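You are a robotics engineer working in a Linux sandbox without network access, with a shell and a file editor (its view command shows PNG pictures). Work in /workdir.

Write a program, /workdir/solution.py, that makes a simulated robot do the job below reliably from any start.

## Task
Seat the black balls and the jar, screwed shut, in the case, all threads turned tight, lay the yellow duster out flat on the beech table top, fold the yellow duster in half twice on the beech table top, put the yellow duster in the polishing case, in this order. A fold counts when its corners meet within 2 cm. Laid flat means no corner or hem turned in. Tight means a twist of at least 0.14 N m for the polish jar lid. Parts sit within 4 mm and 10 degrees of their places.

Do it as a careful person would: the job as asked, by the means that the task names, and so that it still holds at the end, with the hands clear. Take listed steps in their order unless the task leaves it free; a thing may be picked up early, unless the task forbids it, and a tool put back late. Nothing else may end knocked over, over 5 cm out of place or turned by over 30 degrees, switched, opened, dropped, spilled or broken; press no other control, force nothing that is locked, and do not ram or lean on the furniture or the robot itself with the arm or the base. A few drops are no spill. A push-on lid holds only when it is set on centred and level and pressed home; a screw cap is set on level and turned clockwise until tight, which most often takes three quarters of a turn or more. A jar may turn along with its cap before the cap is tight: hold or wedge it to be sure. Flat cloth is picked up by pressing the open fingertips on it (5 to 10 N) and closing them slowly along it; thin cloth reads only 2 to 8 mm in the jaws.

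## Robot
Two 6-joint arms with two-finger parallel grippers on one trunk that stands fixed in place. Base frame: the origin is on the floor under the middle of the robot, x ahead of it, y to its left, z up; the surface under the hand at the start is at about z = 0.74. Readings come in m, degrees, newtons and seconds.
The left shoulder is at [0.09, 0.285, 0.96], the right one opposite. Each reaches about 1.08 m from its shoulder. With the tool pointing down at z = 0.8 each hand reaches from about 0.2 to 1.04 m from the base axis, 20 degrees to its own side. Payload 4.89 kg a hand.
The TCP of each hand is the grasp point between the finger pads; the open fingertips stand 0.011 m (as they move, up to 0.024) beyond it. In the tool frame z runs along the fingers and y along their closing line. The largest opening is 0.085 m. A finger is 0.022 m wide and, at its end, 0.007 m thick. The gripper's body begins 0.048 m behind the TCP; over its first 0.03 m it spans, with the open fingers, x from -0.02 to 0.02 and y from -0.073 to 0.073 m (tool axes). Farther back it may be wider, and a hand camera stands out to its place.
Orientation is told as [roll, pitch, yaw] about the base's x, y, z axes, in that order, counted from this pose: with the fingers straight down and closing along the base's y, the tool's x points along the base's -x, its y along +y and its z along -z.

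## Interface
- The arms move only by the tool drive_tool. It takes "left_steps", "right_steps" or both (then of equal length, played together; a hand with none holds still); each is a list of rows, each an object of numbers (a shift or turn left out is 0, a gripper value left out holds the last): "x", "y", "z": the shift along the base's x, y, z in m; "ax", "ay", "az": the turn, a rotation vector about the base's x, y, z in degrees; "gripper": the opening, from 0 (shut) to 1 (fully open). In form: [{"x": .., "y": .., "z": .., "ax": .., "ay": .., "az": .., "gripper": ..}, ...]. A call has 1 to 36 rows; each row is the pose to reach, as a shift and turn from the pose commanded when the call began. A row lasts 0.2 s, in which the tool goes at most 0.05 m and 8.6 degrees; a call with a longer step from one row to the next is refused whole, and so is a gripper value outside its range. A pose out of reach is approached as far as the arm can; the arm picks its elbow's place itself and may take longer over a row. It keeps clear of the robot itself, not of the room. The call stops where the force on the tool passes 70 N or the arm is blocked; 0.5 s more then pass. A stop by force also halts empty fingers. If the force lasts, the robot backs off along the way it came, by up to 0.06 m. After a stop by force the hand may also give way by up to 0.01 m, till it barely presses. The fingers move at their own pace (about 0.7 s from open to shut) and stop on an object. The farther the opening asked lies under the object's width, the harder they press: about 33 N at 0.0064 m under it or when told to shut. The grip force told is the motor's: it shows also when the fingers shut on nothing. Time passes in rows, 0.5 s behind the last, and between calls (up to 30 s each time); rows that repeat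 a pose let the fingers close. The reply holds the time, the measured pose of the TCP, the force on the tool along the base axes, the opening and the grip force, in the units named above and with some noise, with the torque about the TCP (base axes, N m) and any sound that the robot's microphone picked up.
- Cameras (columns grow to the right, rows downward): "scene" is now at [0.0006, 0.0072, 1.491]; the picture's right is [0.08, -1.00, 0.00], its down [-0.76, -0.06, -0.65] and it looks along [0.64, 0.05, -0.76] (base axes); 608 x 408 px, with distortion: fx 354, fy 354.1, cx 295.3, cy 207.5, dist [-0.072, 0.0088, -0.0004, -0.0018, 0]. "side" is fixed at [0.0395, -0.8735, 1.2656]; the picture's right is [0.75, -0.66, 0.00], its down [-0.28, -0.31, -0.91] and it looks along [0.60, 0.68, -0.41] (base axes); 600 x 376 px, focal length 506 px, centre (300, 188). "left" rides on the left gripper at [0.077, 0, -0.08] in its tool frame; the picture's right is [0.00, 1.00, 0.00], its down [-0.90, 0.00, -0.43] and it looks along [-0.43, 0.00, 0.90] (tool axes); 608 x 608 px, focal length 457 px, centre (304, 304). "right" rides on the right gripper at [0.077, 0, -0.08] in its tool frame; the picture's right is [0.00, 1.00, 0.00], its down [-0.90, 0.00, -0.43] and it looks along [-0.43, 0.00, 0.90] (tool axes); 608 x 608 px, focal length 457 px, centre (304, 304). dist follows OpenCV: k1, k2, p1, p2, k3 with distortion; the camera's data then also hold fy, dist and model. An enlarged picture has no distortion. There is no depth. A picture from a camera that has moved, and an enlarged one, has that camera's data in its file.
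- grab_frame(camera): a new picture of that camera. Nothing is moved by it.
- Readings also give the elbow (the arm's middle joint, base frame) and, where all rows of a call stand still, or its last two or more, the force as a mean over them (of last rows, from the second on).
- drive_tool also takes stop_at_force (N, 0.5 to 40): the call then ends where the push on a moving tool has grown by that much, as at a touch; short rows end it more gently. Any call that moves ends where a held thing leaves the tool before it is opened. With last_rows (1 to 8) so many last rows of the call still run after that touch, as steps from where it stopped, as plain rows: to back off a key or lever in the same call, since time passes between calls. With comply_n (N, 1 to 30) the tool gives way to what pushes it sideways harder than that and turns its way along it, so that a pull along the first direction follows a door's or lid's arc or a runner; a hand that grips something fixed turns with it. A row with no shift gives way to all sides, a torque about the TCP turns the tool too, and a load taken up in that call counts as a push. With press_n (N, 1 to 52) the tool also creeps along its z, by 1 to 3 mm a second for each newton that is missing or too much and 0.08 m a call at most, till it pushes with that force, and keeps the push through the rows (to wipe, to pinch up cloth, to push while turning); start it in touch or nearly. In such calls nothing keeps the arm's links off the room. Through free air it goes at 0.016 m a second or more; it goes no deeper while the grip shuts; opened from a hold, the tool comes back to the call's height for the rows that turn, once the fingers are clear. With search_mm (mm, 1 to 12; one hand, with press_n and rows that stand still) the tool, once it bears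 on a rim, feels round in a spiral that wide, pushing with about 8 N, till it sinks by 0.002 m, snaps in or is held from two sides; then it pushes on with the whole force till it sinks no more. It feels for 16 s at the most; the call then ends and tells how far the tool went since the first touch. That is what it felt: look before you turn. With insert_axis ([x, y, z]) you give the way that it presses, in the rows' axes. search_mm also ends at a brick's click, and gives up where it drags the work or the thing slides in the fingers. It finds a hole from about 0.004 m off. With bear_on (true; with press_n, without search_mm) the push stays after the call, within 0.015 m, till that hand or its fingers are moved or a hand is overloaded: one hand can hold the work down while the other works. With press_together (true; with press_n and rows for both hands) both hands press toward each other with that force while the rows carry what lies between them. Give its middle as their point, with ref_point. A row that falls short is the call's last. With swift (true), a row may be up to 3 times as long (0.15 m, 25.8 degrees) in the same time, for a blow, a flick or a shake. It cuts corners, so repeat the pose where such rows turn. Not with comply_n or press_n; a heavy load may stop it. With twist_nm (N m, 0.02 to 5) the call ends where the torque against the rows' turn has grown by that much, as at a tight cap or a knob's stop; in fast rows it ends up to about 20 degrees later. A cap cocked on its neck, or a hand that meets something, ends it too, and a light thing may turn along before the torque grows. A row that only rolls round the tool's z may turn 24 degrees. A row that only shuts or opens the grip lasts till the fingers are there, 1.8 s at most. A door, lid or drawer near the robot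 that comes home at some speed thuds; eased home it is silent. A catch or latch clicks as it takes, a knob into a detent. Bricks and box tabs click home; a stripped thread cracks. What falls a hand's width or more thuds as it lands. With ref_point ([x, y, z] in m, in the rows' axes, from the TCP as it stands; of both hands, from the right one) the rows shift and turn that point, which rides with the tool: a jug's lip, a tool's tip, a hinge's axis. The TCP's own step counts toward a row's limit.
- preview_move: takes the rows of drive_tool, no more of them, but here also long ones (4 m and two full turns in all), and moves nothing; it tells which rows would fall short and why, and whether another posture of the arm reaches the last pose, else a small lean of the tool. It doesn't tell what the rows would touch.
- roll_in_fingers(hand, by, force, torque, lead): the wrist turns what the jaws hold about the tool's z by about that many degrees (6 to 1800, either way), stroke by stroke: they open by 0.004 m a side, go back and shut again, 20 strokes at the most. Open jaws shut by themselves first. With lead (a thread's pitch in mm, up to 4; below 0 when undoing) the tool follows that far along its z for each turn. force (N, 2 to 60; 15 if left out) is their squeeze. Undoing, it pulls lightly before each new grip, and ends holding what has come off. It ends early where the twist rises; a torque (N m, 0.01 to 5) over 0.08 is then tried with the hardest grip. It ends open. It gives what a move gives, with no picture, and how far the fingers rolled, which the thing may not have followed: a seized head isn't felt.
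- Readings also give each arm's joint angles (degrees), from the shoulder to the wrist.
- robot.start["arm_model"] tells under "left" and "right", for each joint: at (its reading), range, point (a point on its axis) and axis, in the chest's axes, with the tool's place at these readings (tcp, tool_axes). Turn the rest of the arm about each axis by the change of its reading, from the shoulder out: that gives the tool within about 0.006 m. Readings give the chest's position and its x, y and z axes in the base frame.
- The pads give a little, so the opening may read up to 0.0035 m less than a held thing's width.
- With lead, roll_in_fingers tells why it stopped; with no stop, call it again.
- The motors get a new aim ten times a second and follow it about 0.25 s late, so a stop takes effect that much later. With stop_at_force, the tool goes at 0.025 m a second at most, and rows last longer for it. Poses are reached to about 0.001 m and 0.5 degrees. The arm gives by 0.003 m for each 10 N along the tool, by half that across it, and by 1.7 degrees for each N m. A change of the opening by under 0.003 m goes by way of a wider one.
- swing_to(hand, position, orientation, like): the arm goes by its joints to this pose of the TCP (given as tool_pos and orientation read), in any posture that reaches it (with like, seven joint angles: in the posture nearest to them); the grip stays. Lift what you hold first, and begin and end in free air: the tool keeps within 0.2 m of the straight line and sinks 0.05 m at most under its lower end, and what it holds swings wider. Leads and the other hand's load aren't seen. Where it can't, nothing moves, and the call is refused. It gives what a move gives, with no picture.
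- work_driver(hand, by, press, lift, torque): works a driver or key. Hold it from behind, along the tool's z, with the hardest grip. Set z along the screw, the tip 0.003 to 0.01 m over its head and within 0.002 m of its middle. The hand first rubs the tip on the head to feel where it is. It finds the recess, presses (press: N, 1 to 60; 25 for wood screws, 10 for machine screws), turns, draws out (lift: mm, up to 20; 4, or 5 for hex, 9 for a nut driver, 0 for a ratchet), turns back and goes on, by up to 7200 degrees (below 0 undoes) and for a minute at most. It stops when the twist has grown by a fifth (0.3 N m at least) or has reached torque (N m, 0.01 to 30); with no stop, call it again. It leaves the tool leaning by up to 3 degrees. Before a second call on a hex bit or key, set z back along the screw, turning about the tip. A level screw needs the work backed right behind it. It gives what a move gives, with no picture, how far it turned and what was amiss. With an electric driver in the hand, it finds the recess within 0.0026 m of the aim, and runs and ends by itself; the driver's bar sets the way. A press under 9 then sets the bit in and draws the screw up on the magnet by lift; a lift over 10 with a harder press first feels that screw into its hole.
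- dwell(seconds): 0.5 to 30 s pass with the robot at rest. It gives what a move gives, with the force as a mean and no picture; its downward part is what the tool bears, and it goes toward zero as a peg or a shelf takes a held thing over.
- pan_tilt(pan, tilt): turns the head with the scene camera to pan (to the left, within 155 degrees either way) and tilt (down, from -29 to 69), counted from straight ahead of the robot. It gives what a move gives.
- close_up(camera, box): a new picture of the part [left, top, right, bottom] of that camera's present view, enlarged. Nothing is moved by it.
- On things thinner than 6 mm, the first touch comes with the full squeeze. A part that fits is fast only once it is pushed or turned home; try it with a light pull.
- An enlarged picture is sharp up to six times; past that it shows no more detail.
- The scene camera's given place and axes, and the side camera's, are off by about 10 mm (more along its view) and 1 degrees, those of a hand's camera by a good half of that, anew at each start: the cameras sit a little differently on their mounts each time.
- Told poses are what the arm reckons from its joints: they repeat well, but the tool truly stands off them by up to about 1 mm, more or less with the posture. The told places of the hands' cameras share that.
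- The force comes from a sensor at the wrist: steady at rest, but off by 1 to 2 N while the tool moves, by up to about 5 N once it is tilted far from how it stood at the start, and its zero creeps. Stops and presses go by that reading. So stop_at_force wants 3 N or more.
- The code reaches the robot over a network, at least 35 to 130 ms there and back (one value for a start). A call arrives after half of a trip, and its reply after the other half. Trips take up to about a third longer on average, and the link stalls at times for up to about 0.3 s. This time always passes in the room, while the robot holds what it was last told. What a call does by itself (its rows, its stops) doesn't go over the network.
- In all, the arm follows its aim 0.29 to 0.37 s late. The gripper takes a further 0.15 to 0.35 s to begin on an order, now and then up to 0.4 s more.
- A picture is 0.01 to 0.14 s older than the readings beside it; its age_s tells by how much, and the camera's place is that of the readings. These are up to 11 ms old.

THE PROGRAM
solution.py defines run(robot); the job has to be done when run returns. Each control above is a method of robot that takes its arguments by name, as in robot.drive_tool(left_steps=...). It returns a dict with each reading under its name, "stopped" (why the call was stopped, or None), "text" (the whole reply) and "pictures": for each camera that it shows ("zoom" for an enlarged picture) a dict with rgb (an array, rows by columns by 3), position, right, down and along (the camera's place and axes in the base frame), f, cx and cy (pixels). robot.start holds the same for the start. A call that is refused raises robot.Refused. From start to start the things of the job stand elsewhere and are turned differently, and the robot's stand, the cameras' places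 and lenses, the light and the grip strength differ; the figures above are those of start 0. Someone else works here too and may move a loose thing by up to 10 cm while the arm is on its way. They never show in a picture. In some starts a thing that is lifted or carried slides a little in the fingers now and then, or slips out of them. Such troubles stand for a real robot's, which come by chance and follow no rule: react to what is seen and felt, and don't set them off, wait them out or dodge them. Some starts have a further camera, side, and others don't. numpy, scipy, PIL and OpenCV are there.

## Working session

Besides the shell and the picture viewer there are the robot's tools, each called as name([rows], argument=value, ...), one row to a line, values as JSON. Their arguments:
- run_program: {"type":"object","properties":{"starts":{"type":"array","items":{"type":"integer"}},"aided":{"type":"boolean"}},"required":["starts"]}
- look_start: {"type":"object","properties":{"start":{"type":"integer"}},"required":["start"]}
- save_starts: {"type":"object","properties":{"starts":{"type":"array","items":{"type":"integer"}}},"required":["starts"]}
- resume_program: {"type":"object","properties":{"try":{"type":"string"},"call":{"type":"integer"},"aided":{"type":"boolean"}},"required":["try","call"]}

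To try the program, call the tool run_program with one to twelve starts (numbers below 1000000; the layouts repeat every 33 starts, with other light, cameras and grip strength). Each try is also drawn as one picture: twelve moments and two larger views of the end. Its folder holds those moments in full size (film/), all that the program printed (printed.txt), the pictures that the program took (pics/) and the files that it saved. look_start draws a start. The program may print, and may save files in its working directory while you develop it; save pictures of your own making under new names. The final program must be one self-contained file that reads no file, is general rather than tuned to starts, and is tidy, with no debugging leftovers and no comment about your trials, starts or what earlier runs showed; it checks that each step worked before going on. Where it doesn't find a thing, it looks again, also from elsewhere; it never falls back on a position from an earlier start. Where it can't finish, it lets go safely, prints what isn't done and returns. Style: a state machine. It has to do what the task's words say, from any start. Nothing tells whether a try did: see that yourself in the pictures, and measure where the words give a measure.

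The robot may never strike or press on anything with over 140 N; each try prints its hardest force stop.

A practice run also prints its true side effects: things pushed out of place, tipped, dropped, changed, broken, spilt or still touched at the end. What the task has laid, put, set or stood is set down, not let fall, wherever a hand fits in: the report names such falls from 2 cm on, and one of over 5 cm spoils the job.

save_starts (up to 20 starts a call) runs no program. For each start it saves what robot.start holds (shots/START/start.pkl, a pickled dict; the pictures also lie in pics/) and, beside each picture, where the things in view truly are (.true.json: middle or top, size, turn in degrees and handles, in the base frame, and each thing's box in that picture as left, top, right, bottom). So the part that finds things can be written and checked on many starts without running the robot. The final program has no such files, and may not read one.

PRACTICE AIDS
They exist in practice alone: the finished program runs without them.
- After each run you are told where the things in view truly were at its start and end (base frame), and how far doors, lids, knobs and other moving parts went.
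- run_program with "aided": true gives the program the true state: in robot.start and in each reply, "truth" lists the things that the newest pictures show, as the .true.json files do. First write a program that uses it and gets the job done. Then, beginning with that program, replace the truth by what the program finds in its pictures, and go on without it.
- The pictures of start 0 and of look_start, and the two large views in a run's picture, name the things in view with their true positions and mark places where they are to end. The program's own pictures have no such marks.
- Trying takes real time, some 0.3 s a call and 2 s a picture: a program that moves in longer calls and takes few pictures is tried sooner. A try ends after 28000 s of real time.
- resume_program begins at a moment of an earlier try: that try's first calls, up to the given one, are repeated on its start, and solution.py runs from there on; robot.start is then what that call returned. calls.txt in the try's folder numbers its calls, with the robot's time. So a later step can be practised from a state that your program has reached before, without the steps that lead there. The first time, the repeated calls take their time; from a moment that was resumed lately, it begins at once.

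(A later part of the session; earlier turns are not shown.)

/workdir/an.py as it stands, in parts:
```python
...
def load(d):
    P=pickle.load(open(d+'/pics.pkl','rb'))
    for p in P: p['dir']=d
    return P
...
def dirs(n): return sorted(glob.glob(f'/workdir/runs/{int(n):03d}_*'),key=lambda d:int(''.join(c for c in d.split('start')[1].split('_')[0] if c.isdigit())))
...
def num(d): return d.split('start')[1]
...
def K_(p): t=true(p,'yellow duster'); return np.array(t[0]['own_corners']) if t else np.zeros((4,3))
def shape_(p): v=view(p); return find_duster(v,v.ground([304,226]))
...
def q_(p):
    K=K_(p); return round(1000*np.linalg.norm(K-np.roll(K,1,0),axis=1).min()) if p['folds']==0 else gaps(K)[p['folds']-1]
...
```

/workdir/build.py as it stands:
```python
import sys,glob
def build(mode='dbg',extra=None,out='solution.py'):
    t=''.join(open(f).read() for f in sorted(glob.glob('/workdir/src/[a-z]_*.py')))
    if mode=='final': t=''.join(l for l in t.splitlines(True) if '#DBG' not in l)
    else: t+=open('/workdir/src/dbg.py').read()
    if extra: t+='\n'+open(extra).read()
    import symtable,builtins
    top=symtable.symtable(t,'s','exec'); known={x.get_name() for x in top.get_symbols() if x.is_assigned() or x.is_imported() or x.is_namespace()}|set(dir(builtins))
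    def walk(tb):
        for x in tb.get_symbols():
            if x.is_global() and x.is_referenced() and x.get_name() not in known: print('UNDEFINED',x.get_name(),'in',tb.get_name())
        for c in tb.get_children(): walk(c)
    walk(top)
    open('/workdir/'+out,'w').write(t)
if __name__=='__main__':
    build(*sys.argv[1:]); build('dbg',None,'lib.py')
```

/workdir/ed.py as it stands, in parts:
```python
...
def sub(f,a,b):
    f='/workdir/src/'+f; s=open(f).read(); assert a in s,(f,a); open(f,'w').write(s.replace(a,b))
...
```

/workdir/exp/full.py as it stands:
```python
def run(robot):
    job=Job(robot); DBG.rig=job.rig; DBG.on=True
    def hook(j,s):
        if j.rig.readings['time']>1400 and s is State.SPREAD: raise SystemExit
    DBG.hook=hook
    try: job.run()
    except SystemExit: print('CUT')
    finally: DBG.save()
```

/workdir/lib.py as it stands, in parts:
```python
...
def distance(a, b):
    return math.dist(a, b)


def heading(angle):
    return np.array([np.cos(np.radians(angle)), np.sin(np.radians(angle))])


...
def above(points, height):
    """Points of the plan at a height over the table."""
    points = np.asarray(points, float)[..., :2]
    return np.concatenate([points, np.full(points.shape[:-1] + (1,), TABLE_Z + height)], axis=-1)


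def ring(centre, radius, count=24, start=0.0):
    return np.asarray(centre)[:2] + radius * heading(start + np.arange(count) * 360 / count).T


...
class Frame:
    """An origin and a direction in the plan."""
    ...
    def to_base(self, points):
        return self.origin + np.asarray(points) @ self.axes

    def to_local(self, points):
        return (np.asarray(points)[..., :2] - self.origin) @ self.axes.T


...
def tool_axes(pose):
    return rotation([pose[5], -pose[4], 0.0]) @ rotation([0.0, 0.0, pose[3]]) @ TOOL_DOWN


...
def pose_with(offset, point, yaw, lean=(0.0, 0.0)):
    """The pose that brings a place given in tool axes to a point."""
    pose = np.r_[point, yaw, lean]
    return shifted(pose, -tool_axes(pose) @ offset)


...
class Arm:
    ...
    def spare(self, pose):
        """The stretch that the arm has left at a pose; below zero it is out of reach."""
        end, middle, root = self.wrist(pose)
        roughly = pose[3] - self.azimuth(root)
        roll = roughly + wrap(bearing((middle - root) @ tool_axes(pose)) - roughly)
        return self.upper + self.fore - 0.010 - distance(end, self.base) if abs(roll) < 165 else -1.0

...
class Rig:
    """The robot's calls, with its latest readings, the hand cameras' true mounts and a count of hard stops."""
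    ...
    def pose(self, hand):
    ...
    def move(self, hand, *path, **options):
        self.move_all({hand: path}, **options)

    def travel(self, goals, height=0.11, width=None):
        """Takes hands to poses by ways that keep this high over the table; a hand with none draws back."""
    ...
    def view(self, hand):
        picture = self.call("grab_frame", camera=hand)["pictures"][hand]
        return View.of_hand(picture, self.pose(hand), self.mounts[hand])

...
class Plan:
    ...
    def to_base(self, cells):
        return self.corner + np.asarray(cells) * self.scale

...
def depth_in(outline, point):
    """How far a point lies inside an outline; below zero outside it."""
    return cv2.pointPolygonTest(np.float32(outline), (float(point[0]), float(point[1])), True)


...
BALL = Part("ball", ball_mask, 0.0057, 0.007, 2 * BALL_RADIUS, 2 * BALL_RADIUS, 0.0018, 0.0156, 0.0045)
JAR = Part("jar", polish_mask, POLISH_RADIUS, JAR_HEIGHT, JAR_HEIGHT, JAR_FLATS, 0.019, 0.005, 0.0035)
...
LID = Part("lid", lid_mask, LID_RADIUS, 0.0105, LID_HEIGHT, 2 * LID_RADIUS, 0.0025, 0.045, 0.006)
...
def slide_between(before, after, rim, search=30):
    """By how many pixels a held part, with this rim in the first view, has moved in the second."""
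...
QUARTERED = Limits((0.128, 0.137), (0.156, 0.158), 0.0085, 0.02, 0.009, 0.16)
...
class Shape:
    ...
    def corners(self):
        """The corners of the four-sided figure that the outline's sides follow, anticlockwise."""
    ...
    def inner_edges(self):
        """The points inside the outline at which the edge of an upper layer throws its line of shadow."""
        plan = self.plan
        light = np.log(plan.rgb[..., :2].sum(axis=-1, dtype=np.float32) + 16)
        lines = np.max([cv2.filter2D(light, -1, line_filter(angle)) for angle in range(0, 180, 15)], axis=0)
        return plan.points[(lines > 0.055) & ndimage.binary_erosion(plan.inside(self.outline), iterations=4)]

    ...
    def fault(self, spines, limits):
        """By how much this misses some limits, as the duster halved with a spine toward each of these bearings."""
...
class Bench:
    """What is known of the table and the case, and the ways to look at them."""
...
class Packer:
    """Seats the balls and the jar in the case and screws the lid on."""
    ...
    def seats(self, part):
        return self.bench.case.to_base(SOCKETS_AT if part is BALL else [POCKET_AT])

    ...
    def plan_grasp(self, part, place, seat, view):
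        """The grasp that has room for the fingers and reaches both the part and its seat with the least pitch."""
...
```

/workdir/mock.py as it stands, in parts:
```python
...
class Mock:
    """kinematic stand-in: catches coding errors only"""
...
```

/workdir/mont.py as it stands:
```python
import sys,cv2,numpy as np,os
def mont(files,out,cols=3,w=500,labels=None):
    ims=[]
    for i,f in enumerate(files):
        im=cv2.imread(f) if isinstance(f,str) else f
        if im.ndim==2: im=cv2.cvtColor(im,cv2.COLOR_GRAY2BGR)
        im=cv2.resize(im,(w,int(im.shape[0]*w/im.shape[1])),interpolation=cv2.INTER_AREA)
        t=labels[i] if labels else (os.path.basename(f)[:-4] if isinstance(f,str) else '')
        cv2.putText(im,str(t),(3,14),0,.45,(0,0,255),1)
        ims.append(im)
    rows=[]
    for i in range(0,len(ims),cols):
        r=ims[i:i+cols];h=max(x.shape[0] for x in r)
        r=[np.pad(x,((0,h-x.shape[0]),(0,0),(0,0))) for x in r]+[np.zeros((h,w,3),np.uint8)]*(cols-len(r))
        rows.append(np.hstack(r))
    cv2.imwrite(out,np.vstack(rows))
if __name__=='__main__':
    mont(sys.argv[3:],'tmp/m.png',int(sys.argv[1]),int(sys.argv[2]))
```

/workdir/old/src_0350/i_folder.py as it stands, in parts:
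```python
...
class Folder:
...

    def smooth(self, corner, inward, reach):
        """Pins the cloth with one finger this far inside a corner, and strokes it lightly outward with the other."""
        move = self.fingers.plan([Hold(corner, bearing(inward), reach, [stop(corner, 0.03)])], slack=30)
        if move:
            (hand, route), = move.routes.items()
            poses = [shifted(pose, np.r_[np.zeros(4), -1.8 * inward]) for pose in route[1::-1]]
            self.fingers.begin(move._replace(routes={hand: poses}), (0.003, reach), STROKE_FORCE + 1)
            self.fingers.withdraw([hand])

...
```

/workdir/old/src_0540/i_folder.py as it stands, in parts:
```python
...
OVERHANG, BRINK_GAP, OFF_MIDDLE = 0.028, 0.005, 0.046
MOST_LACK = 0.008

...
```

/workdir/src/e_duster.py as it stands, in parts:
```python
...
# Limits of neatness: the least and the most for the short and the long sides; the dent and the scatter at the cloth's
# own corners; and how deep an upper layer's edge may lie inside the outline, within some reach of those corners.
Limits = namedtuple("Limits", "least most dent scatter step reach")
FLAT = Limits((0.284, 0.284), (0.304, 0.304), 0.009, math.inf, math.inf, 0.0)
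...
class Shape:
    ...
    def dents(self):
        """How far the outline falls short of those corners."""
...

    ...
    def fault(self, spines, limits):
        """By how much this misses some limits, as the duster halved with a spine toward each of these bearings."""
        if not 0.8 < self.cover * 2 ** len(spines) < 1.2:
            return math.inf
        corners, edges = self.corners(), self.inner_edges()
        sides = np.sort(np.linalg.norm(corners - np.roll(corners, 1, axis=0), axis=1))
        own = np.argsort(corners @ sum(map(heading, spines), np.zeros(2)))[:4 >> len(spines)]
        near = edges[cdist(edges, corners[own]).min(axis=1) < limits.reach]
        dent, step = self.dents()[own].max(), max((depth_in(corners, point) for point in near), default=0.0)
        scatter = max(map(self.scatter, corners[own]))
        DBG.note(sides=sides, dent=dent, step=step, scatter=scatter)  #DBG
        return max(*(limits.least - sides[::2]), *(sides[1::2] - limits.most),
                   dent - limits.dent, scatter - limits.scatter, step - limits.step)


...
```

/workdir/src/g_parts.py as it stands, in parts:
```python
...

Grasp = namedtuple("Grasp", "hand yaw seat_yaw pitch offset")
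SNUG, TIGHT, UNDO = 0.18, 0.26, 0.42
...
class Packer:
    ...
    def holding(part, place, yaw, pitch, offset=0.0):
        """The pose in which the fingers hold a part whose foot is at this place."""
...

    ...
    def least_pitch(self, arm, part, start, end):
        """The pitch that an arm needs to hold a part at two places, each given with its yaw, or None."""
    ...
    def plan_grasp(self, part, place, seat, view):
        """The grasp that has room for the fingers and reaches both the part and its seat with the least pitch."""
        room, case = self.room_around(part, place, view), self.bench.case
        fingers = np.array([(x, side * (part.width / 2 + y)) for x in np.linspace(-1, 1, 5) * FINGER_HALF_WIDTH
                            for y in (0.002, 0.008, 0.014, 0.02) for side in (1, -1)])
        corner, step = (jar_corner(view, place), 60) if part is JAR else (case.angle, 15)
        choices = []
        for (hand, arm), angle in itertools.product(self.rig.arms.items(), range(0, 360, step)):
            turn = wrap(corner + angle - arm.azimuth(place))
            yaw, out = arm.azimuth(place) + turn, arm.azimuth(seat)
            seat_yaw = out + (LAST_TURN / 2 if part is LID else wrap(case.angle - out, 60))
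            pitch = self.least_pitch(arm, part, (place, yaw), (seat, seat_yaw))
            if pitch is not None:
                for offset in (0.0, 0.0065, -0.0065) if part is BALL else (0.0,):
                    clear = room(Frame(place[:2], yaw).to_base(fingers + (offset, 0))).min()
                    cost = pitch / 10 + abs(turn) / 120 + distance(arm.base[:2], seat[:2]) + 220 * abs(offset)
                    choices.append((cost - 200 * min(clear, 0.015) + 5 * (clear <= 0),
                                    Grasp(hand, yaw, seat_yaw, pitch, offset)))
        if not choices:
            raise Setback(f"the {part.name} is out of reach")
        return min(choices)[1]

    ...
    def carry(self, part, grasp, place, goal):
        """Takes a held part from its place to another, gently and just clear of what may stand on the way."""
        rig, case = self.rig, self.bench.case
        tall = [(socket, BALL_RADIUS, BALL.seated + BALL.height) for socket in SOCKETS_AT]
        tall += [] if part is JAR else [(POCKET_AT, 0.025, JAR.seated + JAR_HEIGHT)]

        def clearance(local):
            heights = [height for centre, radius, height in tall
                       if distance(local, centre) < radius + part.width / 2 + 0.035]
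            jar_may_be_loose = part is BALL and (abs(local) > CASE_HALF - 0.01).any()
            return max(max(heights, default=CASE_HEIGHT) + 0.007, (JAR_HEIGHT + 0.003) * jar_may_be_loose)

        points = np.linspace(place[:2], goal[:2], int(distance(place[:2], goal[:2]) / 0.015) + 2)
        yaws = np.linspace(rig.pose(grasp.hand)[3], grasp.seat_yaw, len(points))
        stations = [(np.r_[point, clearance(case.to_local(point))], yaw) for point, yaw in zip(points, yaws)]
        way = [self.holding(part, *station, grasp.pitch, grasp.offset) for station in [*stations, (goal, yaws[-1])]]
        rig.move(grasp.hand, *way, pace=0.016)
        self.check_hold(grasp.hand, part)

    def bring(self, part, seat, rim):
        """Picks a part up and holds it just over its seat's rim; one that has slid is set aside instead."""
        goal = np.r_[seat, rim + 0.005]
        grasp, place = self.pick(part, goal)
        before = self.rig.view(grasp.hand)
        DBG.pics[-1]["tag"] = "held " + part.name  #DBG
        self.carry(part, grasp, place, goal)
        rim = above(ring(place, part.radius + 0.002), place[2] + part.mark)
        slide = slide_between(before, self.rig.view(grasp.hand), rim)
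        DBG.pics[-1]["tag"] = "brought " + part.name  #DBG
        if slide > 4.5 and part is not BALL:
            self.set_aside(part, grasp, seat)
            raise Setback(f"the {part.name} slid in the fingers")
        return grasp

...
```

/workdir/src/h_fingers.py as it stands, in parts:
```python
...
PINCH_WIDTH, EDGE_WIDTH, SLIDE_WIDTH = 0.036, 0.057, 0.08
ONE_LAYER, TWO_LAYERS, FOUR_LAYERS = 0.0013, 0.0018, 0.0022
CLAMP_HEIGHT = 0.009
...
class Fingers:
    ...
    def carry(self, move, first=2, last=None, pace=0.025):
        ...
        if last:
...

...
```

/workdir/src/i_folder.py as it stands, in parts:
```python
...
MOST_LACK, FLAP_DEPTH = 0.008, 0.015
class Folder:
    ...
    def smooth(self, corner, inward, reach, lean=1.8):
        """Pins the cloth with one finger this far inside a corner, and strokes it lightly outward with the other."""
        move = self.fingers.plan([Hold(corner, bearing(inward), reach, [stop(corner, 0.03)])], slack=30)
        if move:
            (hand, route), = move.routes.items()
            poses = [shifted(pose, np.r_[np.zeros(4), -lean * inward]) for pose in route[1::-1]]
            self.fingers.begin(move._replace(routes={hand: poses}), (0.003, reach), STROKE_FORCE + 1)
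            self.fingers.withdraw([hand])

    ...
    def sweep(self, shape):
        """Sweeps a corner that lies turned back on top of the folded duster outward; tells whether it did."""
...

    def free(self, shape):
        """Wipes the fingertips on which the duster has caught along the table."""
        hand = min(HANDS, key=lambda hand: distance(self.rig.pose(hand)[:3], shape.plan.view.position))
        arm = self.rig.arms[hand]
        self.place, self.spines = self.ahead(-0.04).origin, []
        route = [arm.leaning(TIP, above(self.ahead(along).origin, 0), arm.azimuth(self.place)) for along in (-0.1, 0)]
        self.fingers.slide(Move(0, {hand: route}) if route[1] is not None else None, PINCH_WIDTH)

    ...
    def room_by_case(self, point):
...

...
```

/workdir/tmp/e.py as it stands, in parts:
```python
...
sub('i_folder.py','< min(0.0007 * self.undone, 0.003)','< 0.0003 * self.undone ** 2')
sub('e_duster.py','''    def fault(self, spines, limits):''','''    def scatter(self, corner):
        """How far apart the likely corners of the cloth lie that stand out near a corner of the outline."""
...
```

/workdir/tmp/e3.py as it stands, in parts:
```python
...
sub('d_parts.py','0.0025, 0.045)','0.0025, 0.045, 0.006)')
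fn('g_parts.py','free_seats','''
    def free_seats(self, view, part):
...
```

View /workdir/tmp/m.png

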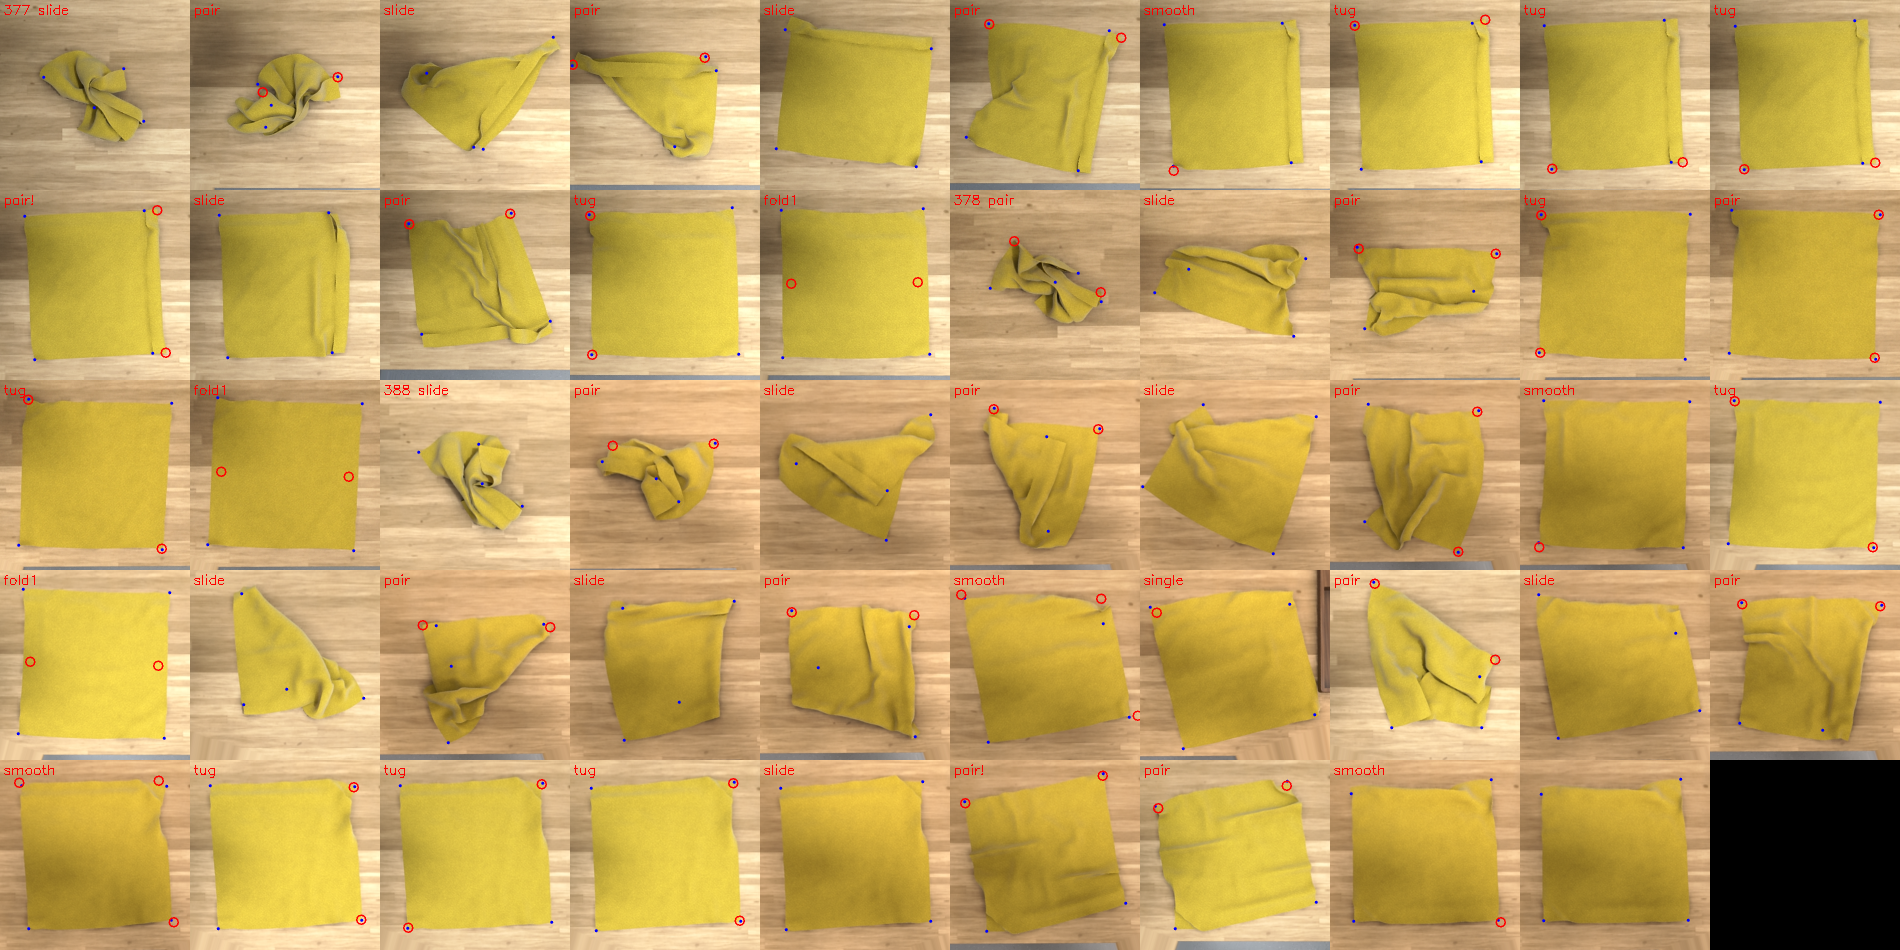

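```bash
cd /workdir && cat > tmp/k1.py <<'E'
from an import *
from multiprocessing import Pool
def one(d):
    out=[]
    if not os.path.exists(d+'/snaps.pkl'): return out
    try: A=[p for p in load(d) if p['tag']=='duster']; SN=pickle.load(open(d+'/snaps.pkl','rb'))
    except Exception: return out
    for i,p in enumerate(A):
        if p.get('folds')==2 and 'sides' in p and i and A[i-1].get('op') in('fold2','sweep') and p['truth'] and p['n'] in SN:
            S=SN[p['n']].get('spines')
            if not S: continue
            s=shape_(p); C=s.corners(); own=np.argmin(C@sum(map(heading,S))); E=s.inner_edges()
            g=np.linalg.norm(E-C[own],axis=1); D=np.array([depth_in(C,e) for e in E]); m=g<.16
            f=lambda l:round(1000*max((D-l)[m],default=0))
            base=s.fault(S,QUARTERED._replace(step=1))<0
            K=K_(p)
            out.append((d[-16:],p['n'],base,q_(p),round(cdist(K[:,:2],K[:,:2]).max()*1000),f(0),f(.35*g**2),f(7*g**3),int((D>.015).sum())))
    return out
ds=[d for n in range(50,79) for d in dirs(n)]
with Pool(8) as pool: R=[r for o in pool.map(one,ds) for r in o]
print(len(R))
for r in R:
    if r[2] and (r[5]>=9 or r[3]>17): print(*r)
print('rejected otherwise',[(r[3],r[4]) for r in R if not r[2]])
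E
cp tmp/k1.py ./k1_.py; timeout 500 python3 k1_.py; rm k1_.py
```

```text
109
uns/050_start182 21 True 12 7 31 25 18 23
uns/051_start182 21 True 35 34 5 4 4 0
uns/053_start182 37 True 14 8 32 27 20 70
uns/054_start182 21 True 34 33 4 3 4 0
uns/058_start198 445 True 8 6 73 70 66 693
uns/058_start200 342 True 9 7 74 70 66 838
uns/058_start200 511 True 6 3 71 67 64 745
uns/058_start220 319 True 11 11 73 69 65 702
uns/058_start220 509 True 18 16 10 9 9 0
uns/058_start223 439 True 29 16 21 20 20 131
uns/058_start226 351 True 16 13 73 69 66 745
uns/058_start226 529 True 13 13 14 8 7 0
uns/058_start229 321 True 28 27 64 60 56 1318
uns/067_start232 331 True 19 19 69 65 61 938
uns/067_start232 341 True 19 19 7 5 5 0
uns/067_start239 309 True 15 11 53 49 46 794
uns/067_start239 319 True 16 12 56 54 53 792
uns/067_start241 300 True 7 5 69 65 61 637
uns/067_start254 266 True 18 15 10 10 10 0
uns/068_start273 303 True 16 10 55 51 46 1344
uns/068_start273 313 True 28 27 63 59 55 1050
uns/068_start273 323 True 22 22 57 53 49 1062
uns/068_start275 293 True 17 14 14 14 14 0
uns/068_start275 423 True 21 12 21 21 21 146
uns/068_start276 690 True 28 23 20 20 20 43
uns/068_start288 261 True 23 17 69 65 62 1096
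uns/069_start299 342 True 14 9 63 59 54 1011
uns/069_start299 352 True 11 9 73 69 65 746
uns/069_start299 362 True 11 8 16 12 8 5
uns/069_start301 323 True 10 9 64 60 56 989
uns/069_start301 333 True 10 10 35 31 24 131
uns/069_start301 503 True 12 12 60 55 51 952
uns/069_start301 513 True 16 16 66 62 59 791
uns/069_start301 523 True 15 15 36 31 24 78
uns/069_start313 462 True 16 6 60 57 55 962
uns/069_start313 472 True 17 10 62 59 56 722
uns/069_start313 482 True 39 39 59 54 48 763
uns/069_start313 634 True 13 9 58 54 49 1061
uns/069_start313 644 True 13 10 61 57 53 667
uns/069_start322 406 True 15 8 73 69 65 859
uns/070_start333 464 True 9 9 60 57 55 738
uns/070_start336 519 True 6 6 44 40 34 181
uns/070_start338 441 True 12 11 48 44 40 190
uns/070_start346 507 True 12 10 46 42 37 167
uns/070_start347 399 True 15 14 46 42 37 200
uns/070_start350 432 True 12 12 61 57 54 847
uns/070_start353 438 True 11 11 45 41 36 187
uns/071_start301 53 True 8 7 73 69 65 934
uns/078_start388 319 True 8 8 9 2 -9 0
rejected otherwise [(82, 82), (69, 69), (12, 12)]
```

```bash
cd /workdir && grep -h "grasp ball" runs/078_*/log.txt runs/070_*/log.txt runs/069_*/log.txt | awk '{print $7,$(NF-1)}' | sort | uniq -c | tr '\n' ';'; python3 - <<'E'
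from ed import sub
sub('g_parts.py','"hand yaw seat_yaw pitch offset"','"hand yaw seat_yaw pitch seat_pitch offset"')
sub('g_parts.py','''        """The grasp that has room for the fingers and reaches both the part and its seat with the least pitch."""
''','''        """The grasp that has room for the fingers and reaches both the part and its seat with the least pitch.

        A ball may be pitched further on its way. It is held toward the pads' lower corner, or aside if room is short.
        """
''')
sub('g_parts.py','''            pitch = self.least_pitch(arm, part, (place, yaw), (seat, seat_yaw))
            if pitch is not None:
                for offset in (0.0, 0.0065, -0.0065) if part is BALL else (0.0,):
                    clear = room(Frame(place[:2], yaw).to_base(fingers + (offset, 0))).min()
                    cost = pitch / 10 + abs(turn) / 120 + distance(arm.base[:2], seat[:2]) + 220 * abs(offset)
                    choices.append((cost - 200 * min(clear, 0.015) + 5 * (clear <= 0),
                                    Grasp(hand, yaw, seat_yaw, pitch, offset)))
''','''            pitch = seat_pitch = self.least_pitch(arm, part, (place, yaw), (seat, seat_yaw))
            offsets = [] if pitch is None else [0.0]
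            if offsets and part is BALL:
                pitch = self.least_pitch(arm, part, (place, yaw), (place, yaw))
                offsets = [0.011 * np.sin(np.radians(seat_pitch)), 0.0065, -0.0065]
            for offset in offsets:
                clear = room(Frame(place[:2], yaw).to_base(fingers + (offset, 0))).min()
                cost = seat_pitch / 10 + abs(turn) / 120 + distance(arm.base[:2], seat[:2])
                cost += 220 * abs(offset - offsets[0]) - 200 * min(clear, 0.015) + 5 * (clear <= 0)
                choices.append((cost, Grasp(hand, yaw, seat_yaw, pitch, seat_pitch, offset)))
''')
sub('g_parts.py','''        points = np.linspace(place[:2], goal[:2], int(distance(place[:2], goal[:2]) / 0.015) + 2)
        yaws = np.linspace(rig.pose(grasp.hand)[3], grasp.seat_yaw, len(points))
        stations = [(np.r_[point, clearance(case.to_local(point))], yaw) for point, yaw in zip(points, yaws)]
        way = [self.holding(part, *station, grasp.pitch, grasp.offset) for station in [*stations, (goal, yaws[-1])]]
        rig.move(grasp.hand, *way, pace=0.016)
''','''        held = self.holding(part, goal, grasp.yaw, grasp.pitch, grasp.offset)
        mark = (above(goal, goal[2] + part.mark) - held[:3]) @ tool_axes(held)
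        ends = (*place[:2], rig.pose(grasp.hand)[3], grasp.pitch), (*goal[:2], grasp.seat_yaw, grasp.seat_pitch)
        stations = [(row, clearance(case.to_local(row)))
                    for row in np.linspace(*ends, int(distance(place[:2], goal[:2]) / 0.015) + 2)]
        way = [pose_with(mark, above((x, y), foot + part.mark), yaw, pitch * heading(yaw))
               for (x, y, yaw, pitch), foot in [*stations, (ends[1], goal[2])]]
        rig.move(grasp.hand, *way, pace=0.016)
''')
sub('g_parts.py','''        rim = above(ring(place, part.radius + 0.002), place[2] + part.mark)
        slide = slide_between(before, self.rig.view(grasp.hand), rim)''','''        outline = above(ring(place, part.radius + 0.002), place[2] + part.mark)
        slide = slide_between(before, self.rig.view(grasp.hand), outline)''')
sub('e_duster.py','''        near = edges[cdist(edges, corners[own]).min(axis=1) < limits.reach]
        dent, step = self.dents()[own].max(), max((depth_in(corners, point) for point in near), default=0.0)
        scatter = max(map(self.scatter, corners[own]))
''','''        leeways = limits.step * (cdist(edges, corners[own]).min(axis=1) / limits.reach) ** 3
        step = max((depth_in(corners, point) - leeway for point, leeway in zip(edges, leeways)), default=0.0)
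        dent, scatter = self.dents()[own].max(), max(map(self.scatter, corners[own]))
''')
E
grep -n "sweep(\|FLAP_DEPTH\|lean=1.8\|lean=8" src/*.py
```

```text
      4 0.0048] 0;      2 0.005] 0;      1 0.005] 12;     55 0.0] 0;      2 0.0] 10;      3 0.0] 12;      5 0.0] 2;      9 0.0] 22;src/i_folder.py:7:MOST_LACK, FLAP_DEPTH = 0.008, 0.015
src/i_folder.py:135:    def smooth(self, corner, inward, reach, lean=1.8):
src/i_folder.py:171:    def sweep(self, shape):
src/i_folder.py:174:        flap = [point for point in shape.inner_edges() if depth_in(corners, point) > FLAP_DEPTH]
src/i_folder.py:180:        self.smooth(shape.centre - (0.067 - 0.012 * self.strokes) * inward, inward, SLIDE_WIDTH, lean=8)
src/i_folder.py:209:        if len(self.spines) == 2 and self.room_by_case(shape.centre) > 0.1 and self.sweep(shape):
```

```bash
cd /workdir && python3 - <<'E'
from ed import sub
sub('e_duster.py','''        leeways = limits.step * (cdist(edges, corners[own]).min(axis=1) / limits.reach) ** 3
        step = max((depth_in(corners, point) - leeway for point, leeway in zip(edges, leeways)), default=0.0)
''','''        gaps = zip(edges, cdist(edges, corners[own]).min(axis=1))
        step = max((depth_in(corners, point) - 7 * gap ** 3 for point, gap in gaps if gap < limits.reach), default=0.0)
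''')
sub('e_duster.py','''# own corners; and how deep an upper layer's edge may lie inside the outline, within some reach of those corners.
''','''# own corners; and how deep an upper layer's edge may lie inside the outline near those corners. Farther from them it
# may lie deeper, and beyond some reach it does not count.
''')
s=open('src/i_folder.py').read()
a=s.index('    def sweep(self, shape):'); b=s.index('    def free(self, shape):')
s=s[:a]+s[b:]
s=s.replace('MOST_LACK, FLAP_DEPTH = 0.008, 0.015','MOST_LACK = 0.008').replace(', reach, lean=1.8):',', reach):').replace('-lean * inward]','-1.8 * inward]')
s=s.replace('''        if len(self.spines) == 2 and self.room_by_case(shape.centre) > 0.1 and self.sweep(shape):
            return
''','')
open('src/i_folder.py','w').write(s)
E
python3 build.py dbg exp/full.py; cat mock.py | head -40; grep -h "NOTE op stow" -A6 runs/078_*/log.txt | grep "widths" | awk '{print $NF}' | tr '\n' ' '; python3 - <<'E'
from an import *
for d in dirs(78):
    for p in load(d):
        if p.get('op') in('stow','fold2'): print(num(d),p['op'],p.get('widths'))
E
```

```text
import pickle,numpy as np,sys
from scipy.spatial.transform import Rotation as R
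class Mock:
    """kinematic stand-in: catches coding errors only"""
    class Refused(Exception): pass
    def __init__(s,n):
        s.start=pickle.load(open(f'/workdir/shots/{n}/start.pkl','rb')); s.r={k:v for k,v in s.start.items() if k!='pictures'}
    def rep(s): return dict(s.r,stopped=None,text='')
    def dwell(s,seconds): s.r['time']+=seconds+.5; return s.rep()
    def grab_frame(s,camera): return dict(pictures={camera:s.start['pictures'][camera]},text='')
    def drive_tool(s,**k):
        import json; json.dumps(k)
        for h in('left','right'):
            rows=k.get(h+'_steps')
            if not rows: continue
            A=np.array([[r.get(c,0) for c in('x','y','z','ax','ay','az')] for r in [{}]+rows]); n=len(rows); assert n<=36
            assert np.linalg.norm(np.diff(A[:,:3],axis=0),axis=1).max()<.05
            Q=R.from_rotvec(A[:,3:],degrees=True); assert np.degrees((Q[1:]*Q[:-1].inv()).magnitude()).max()<8.6
            s.r[h+'_tool_pos']=list(s.r[h+'_tool_pos']+A[-1,:3]); s.r[h+'_orientation']=list((Q[-1]*R.from_euler('xyz',s.r[h+'_orientation'],degrees=True)).as_euler('xyz',degrees=True))
            if 'gripper' in rows[-1]: s.r[h+'_width']=max(.002,rows[-1]['gripper']*.085)
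        s.r['time']+=.2*n+.7
        return s.rep()
0.0031 0.0032 0.0032 0.0032 0.0032 0.0033 0.0031 0.0032 0.0032 0.0032 0.0032 366 fold2 [[0.0024]]
366 stow [[0.0031], [0.0031], [0.0031]]
369 fold2 [[0.0021]]
369 stow [[0.0032], [0.0028], [0.0028]]
373 fold2 [[0.002]]
373 stow [[0.0032], [0.0032], [0.0032]]
376 fold2 [[0.0023]]
376 stow [[0.0032], [0.0032], [0.0032]]
377 fold2 [[0.002]]
377 stow [[0.0032], [0.0032], [0.0032]]
378 fold2 [[0.0023]]
378 stow [[0.0033], [0.0033], [0.0033]]
379 fold2 [[0.0021]]
379 stow [[0.0031], [0.0031], [0.0031]]
380 fold2 [[0.0024]]
380 stow [[0.0032], [0.0032], [0.0032]]
383 fold2 [[0.002]]
383 stow [[0.0032], [0.0028], [0.0028]]
386 fold2 [[0.002]]
386 stow [[0.0032], [0.0032], [0.0032]]
388 fold2 [[0.0019]]
394 fold2 [[0.0026]]
394 stow [[0.0032], [0.0029], [0.0029]]
```

```bash
cd /workdir && sed -i 's/0.0013, 0.0018, 0.0022/0.0013, 0.0018, 0.0027/' src/h_fingers.py && python3 build.py dbg exp/full.py && python3 - <<'E'
from an import *
from mock import Mock
P=load('/workdir/runs/078_start394')
rig=Rig(Mock(31)); b=Bench(rig); k=Packer(b); b.table=Frame((.943,.13),0); b.half=np.array([.29,.6]); b.case=Frame((.9134,-.1848),.4)
for n,part,place,seat in((45,BALL,[.6858,-.1974,0],0),(63,BALL,[.7589,.0731,0],0),(149,BALL,[.947,-.166,.005],1),(45,JAR,[.706,-.131,0],0),(45,LID,[.823,-.358,0],0)):
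    p=[p for p in P if p['n']==n][0]; place=np.array(place); goal=np.r_[k.seats(part)[seat],.025]
    g=k.plan_grasp(part,place,goal,view(p)); print(g)
    rig.travel({g.hand:k.holding(part,place,g.yaw,g.pitch,g.offset)})
    W=[]; m=rig.move; rig.move=lambda h,*w,**o:W.extend(w); k.check_hold=lambda *a:0
    k.carry(part,g,place,goal); rig.move=m
    print(' spare',[round(1000*rig.arms[g.hand].spare(w)) for w in W][-8:],'end',W[-1].round(4),k.holding(part,goal,g.seat_yaw,g.seat_pitch,g.offset).round(4))
E
```

```text
Grasp(hand='right', yaw=np.float64(-44.6), seat_yaw=np.float64(0.40000000000000213), pitch=0, seat_pitch=22, offset=np.float64(0.004120672527575032))
 spare [68, 57, 47, 36, 26, 16, 5, 5] end [ 1.0019 -0.1142  0.7911  0.4    21.9995  0.1536] [ 1.0002 -0.1142  0.7933  0.4    21.9995  0.1536]
Grasp(hand='right', yaw=np.float64(30.400000000000006), seat_yaw=np.float64(0.40000000000000213), pitch=0, seat_pitch=22, offset=np.float64(0.004120672527575032))
 spare [30, 27, 23, 19, 15, 10, 5, 5] end [ 1.0019 -0.1142  0.7911  0.4    21.9995  0.1536] [ 1.0002 -0.1142  0.7933  0.4    21.9995  0.1536]
Grasp(hand='right', yaw=np.float64(0.40000000000000036), seat_yaw=np.float64(0.40000000000000036), pitch=4, seat_pitch=12, offset=np.float64(0.0022870285989953524))
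 spare [4, 4, 4, 4, 3, 3, 4, 4] end [ 1.004  -0.2542  0.7915  0.4    11.9997  0.0838] [ 1.0034 -0.2542  0.7927  0.4    11.9997  0.0838]
Grasp(hand='right', yaw=np.float64(-14.999999999999982), seat_yaw=np.float64(0.40000000000000213), pitch=16, seat_pitch=16, offset=0.0)
 spare [84, 71, 59, 46, 33, 20, 7, 7] end [ 0.9995 -0.1842  0.8082  0.4    15.9996  0.1117] [ 0.9995 -0.1842  0.8082  0.4    15.9996  0.1117]
Grasp(hand='right', yaw=np.float64(45.399999999999984), seat_yaw=np.float64(15.096381140036666), pitch=18, seat_pitch=18, offset=0.0)
 spare [93, 79, 67, 55, 42, 30, 17, 19] end [ 0.999  -0.1859  0.792  15.0964 17.3788  4.688 ] [ 0.999  -0.1859  0.792  15.0964 17.3788  4.688 ]
```

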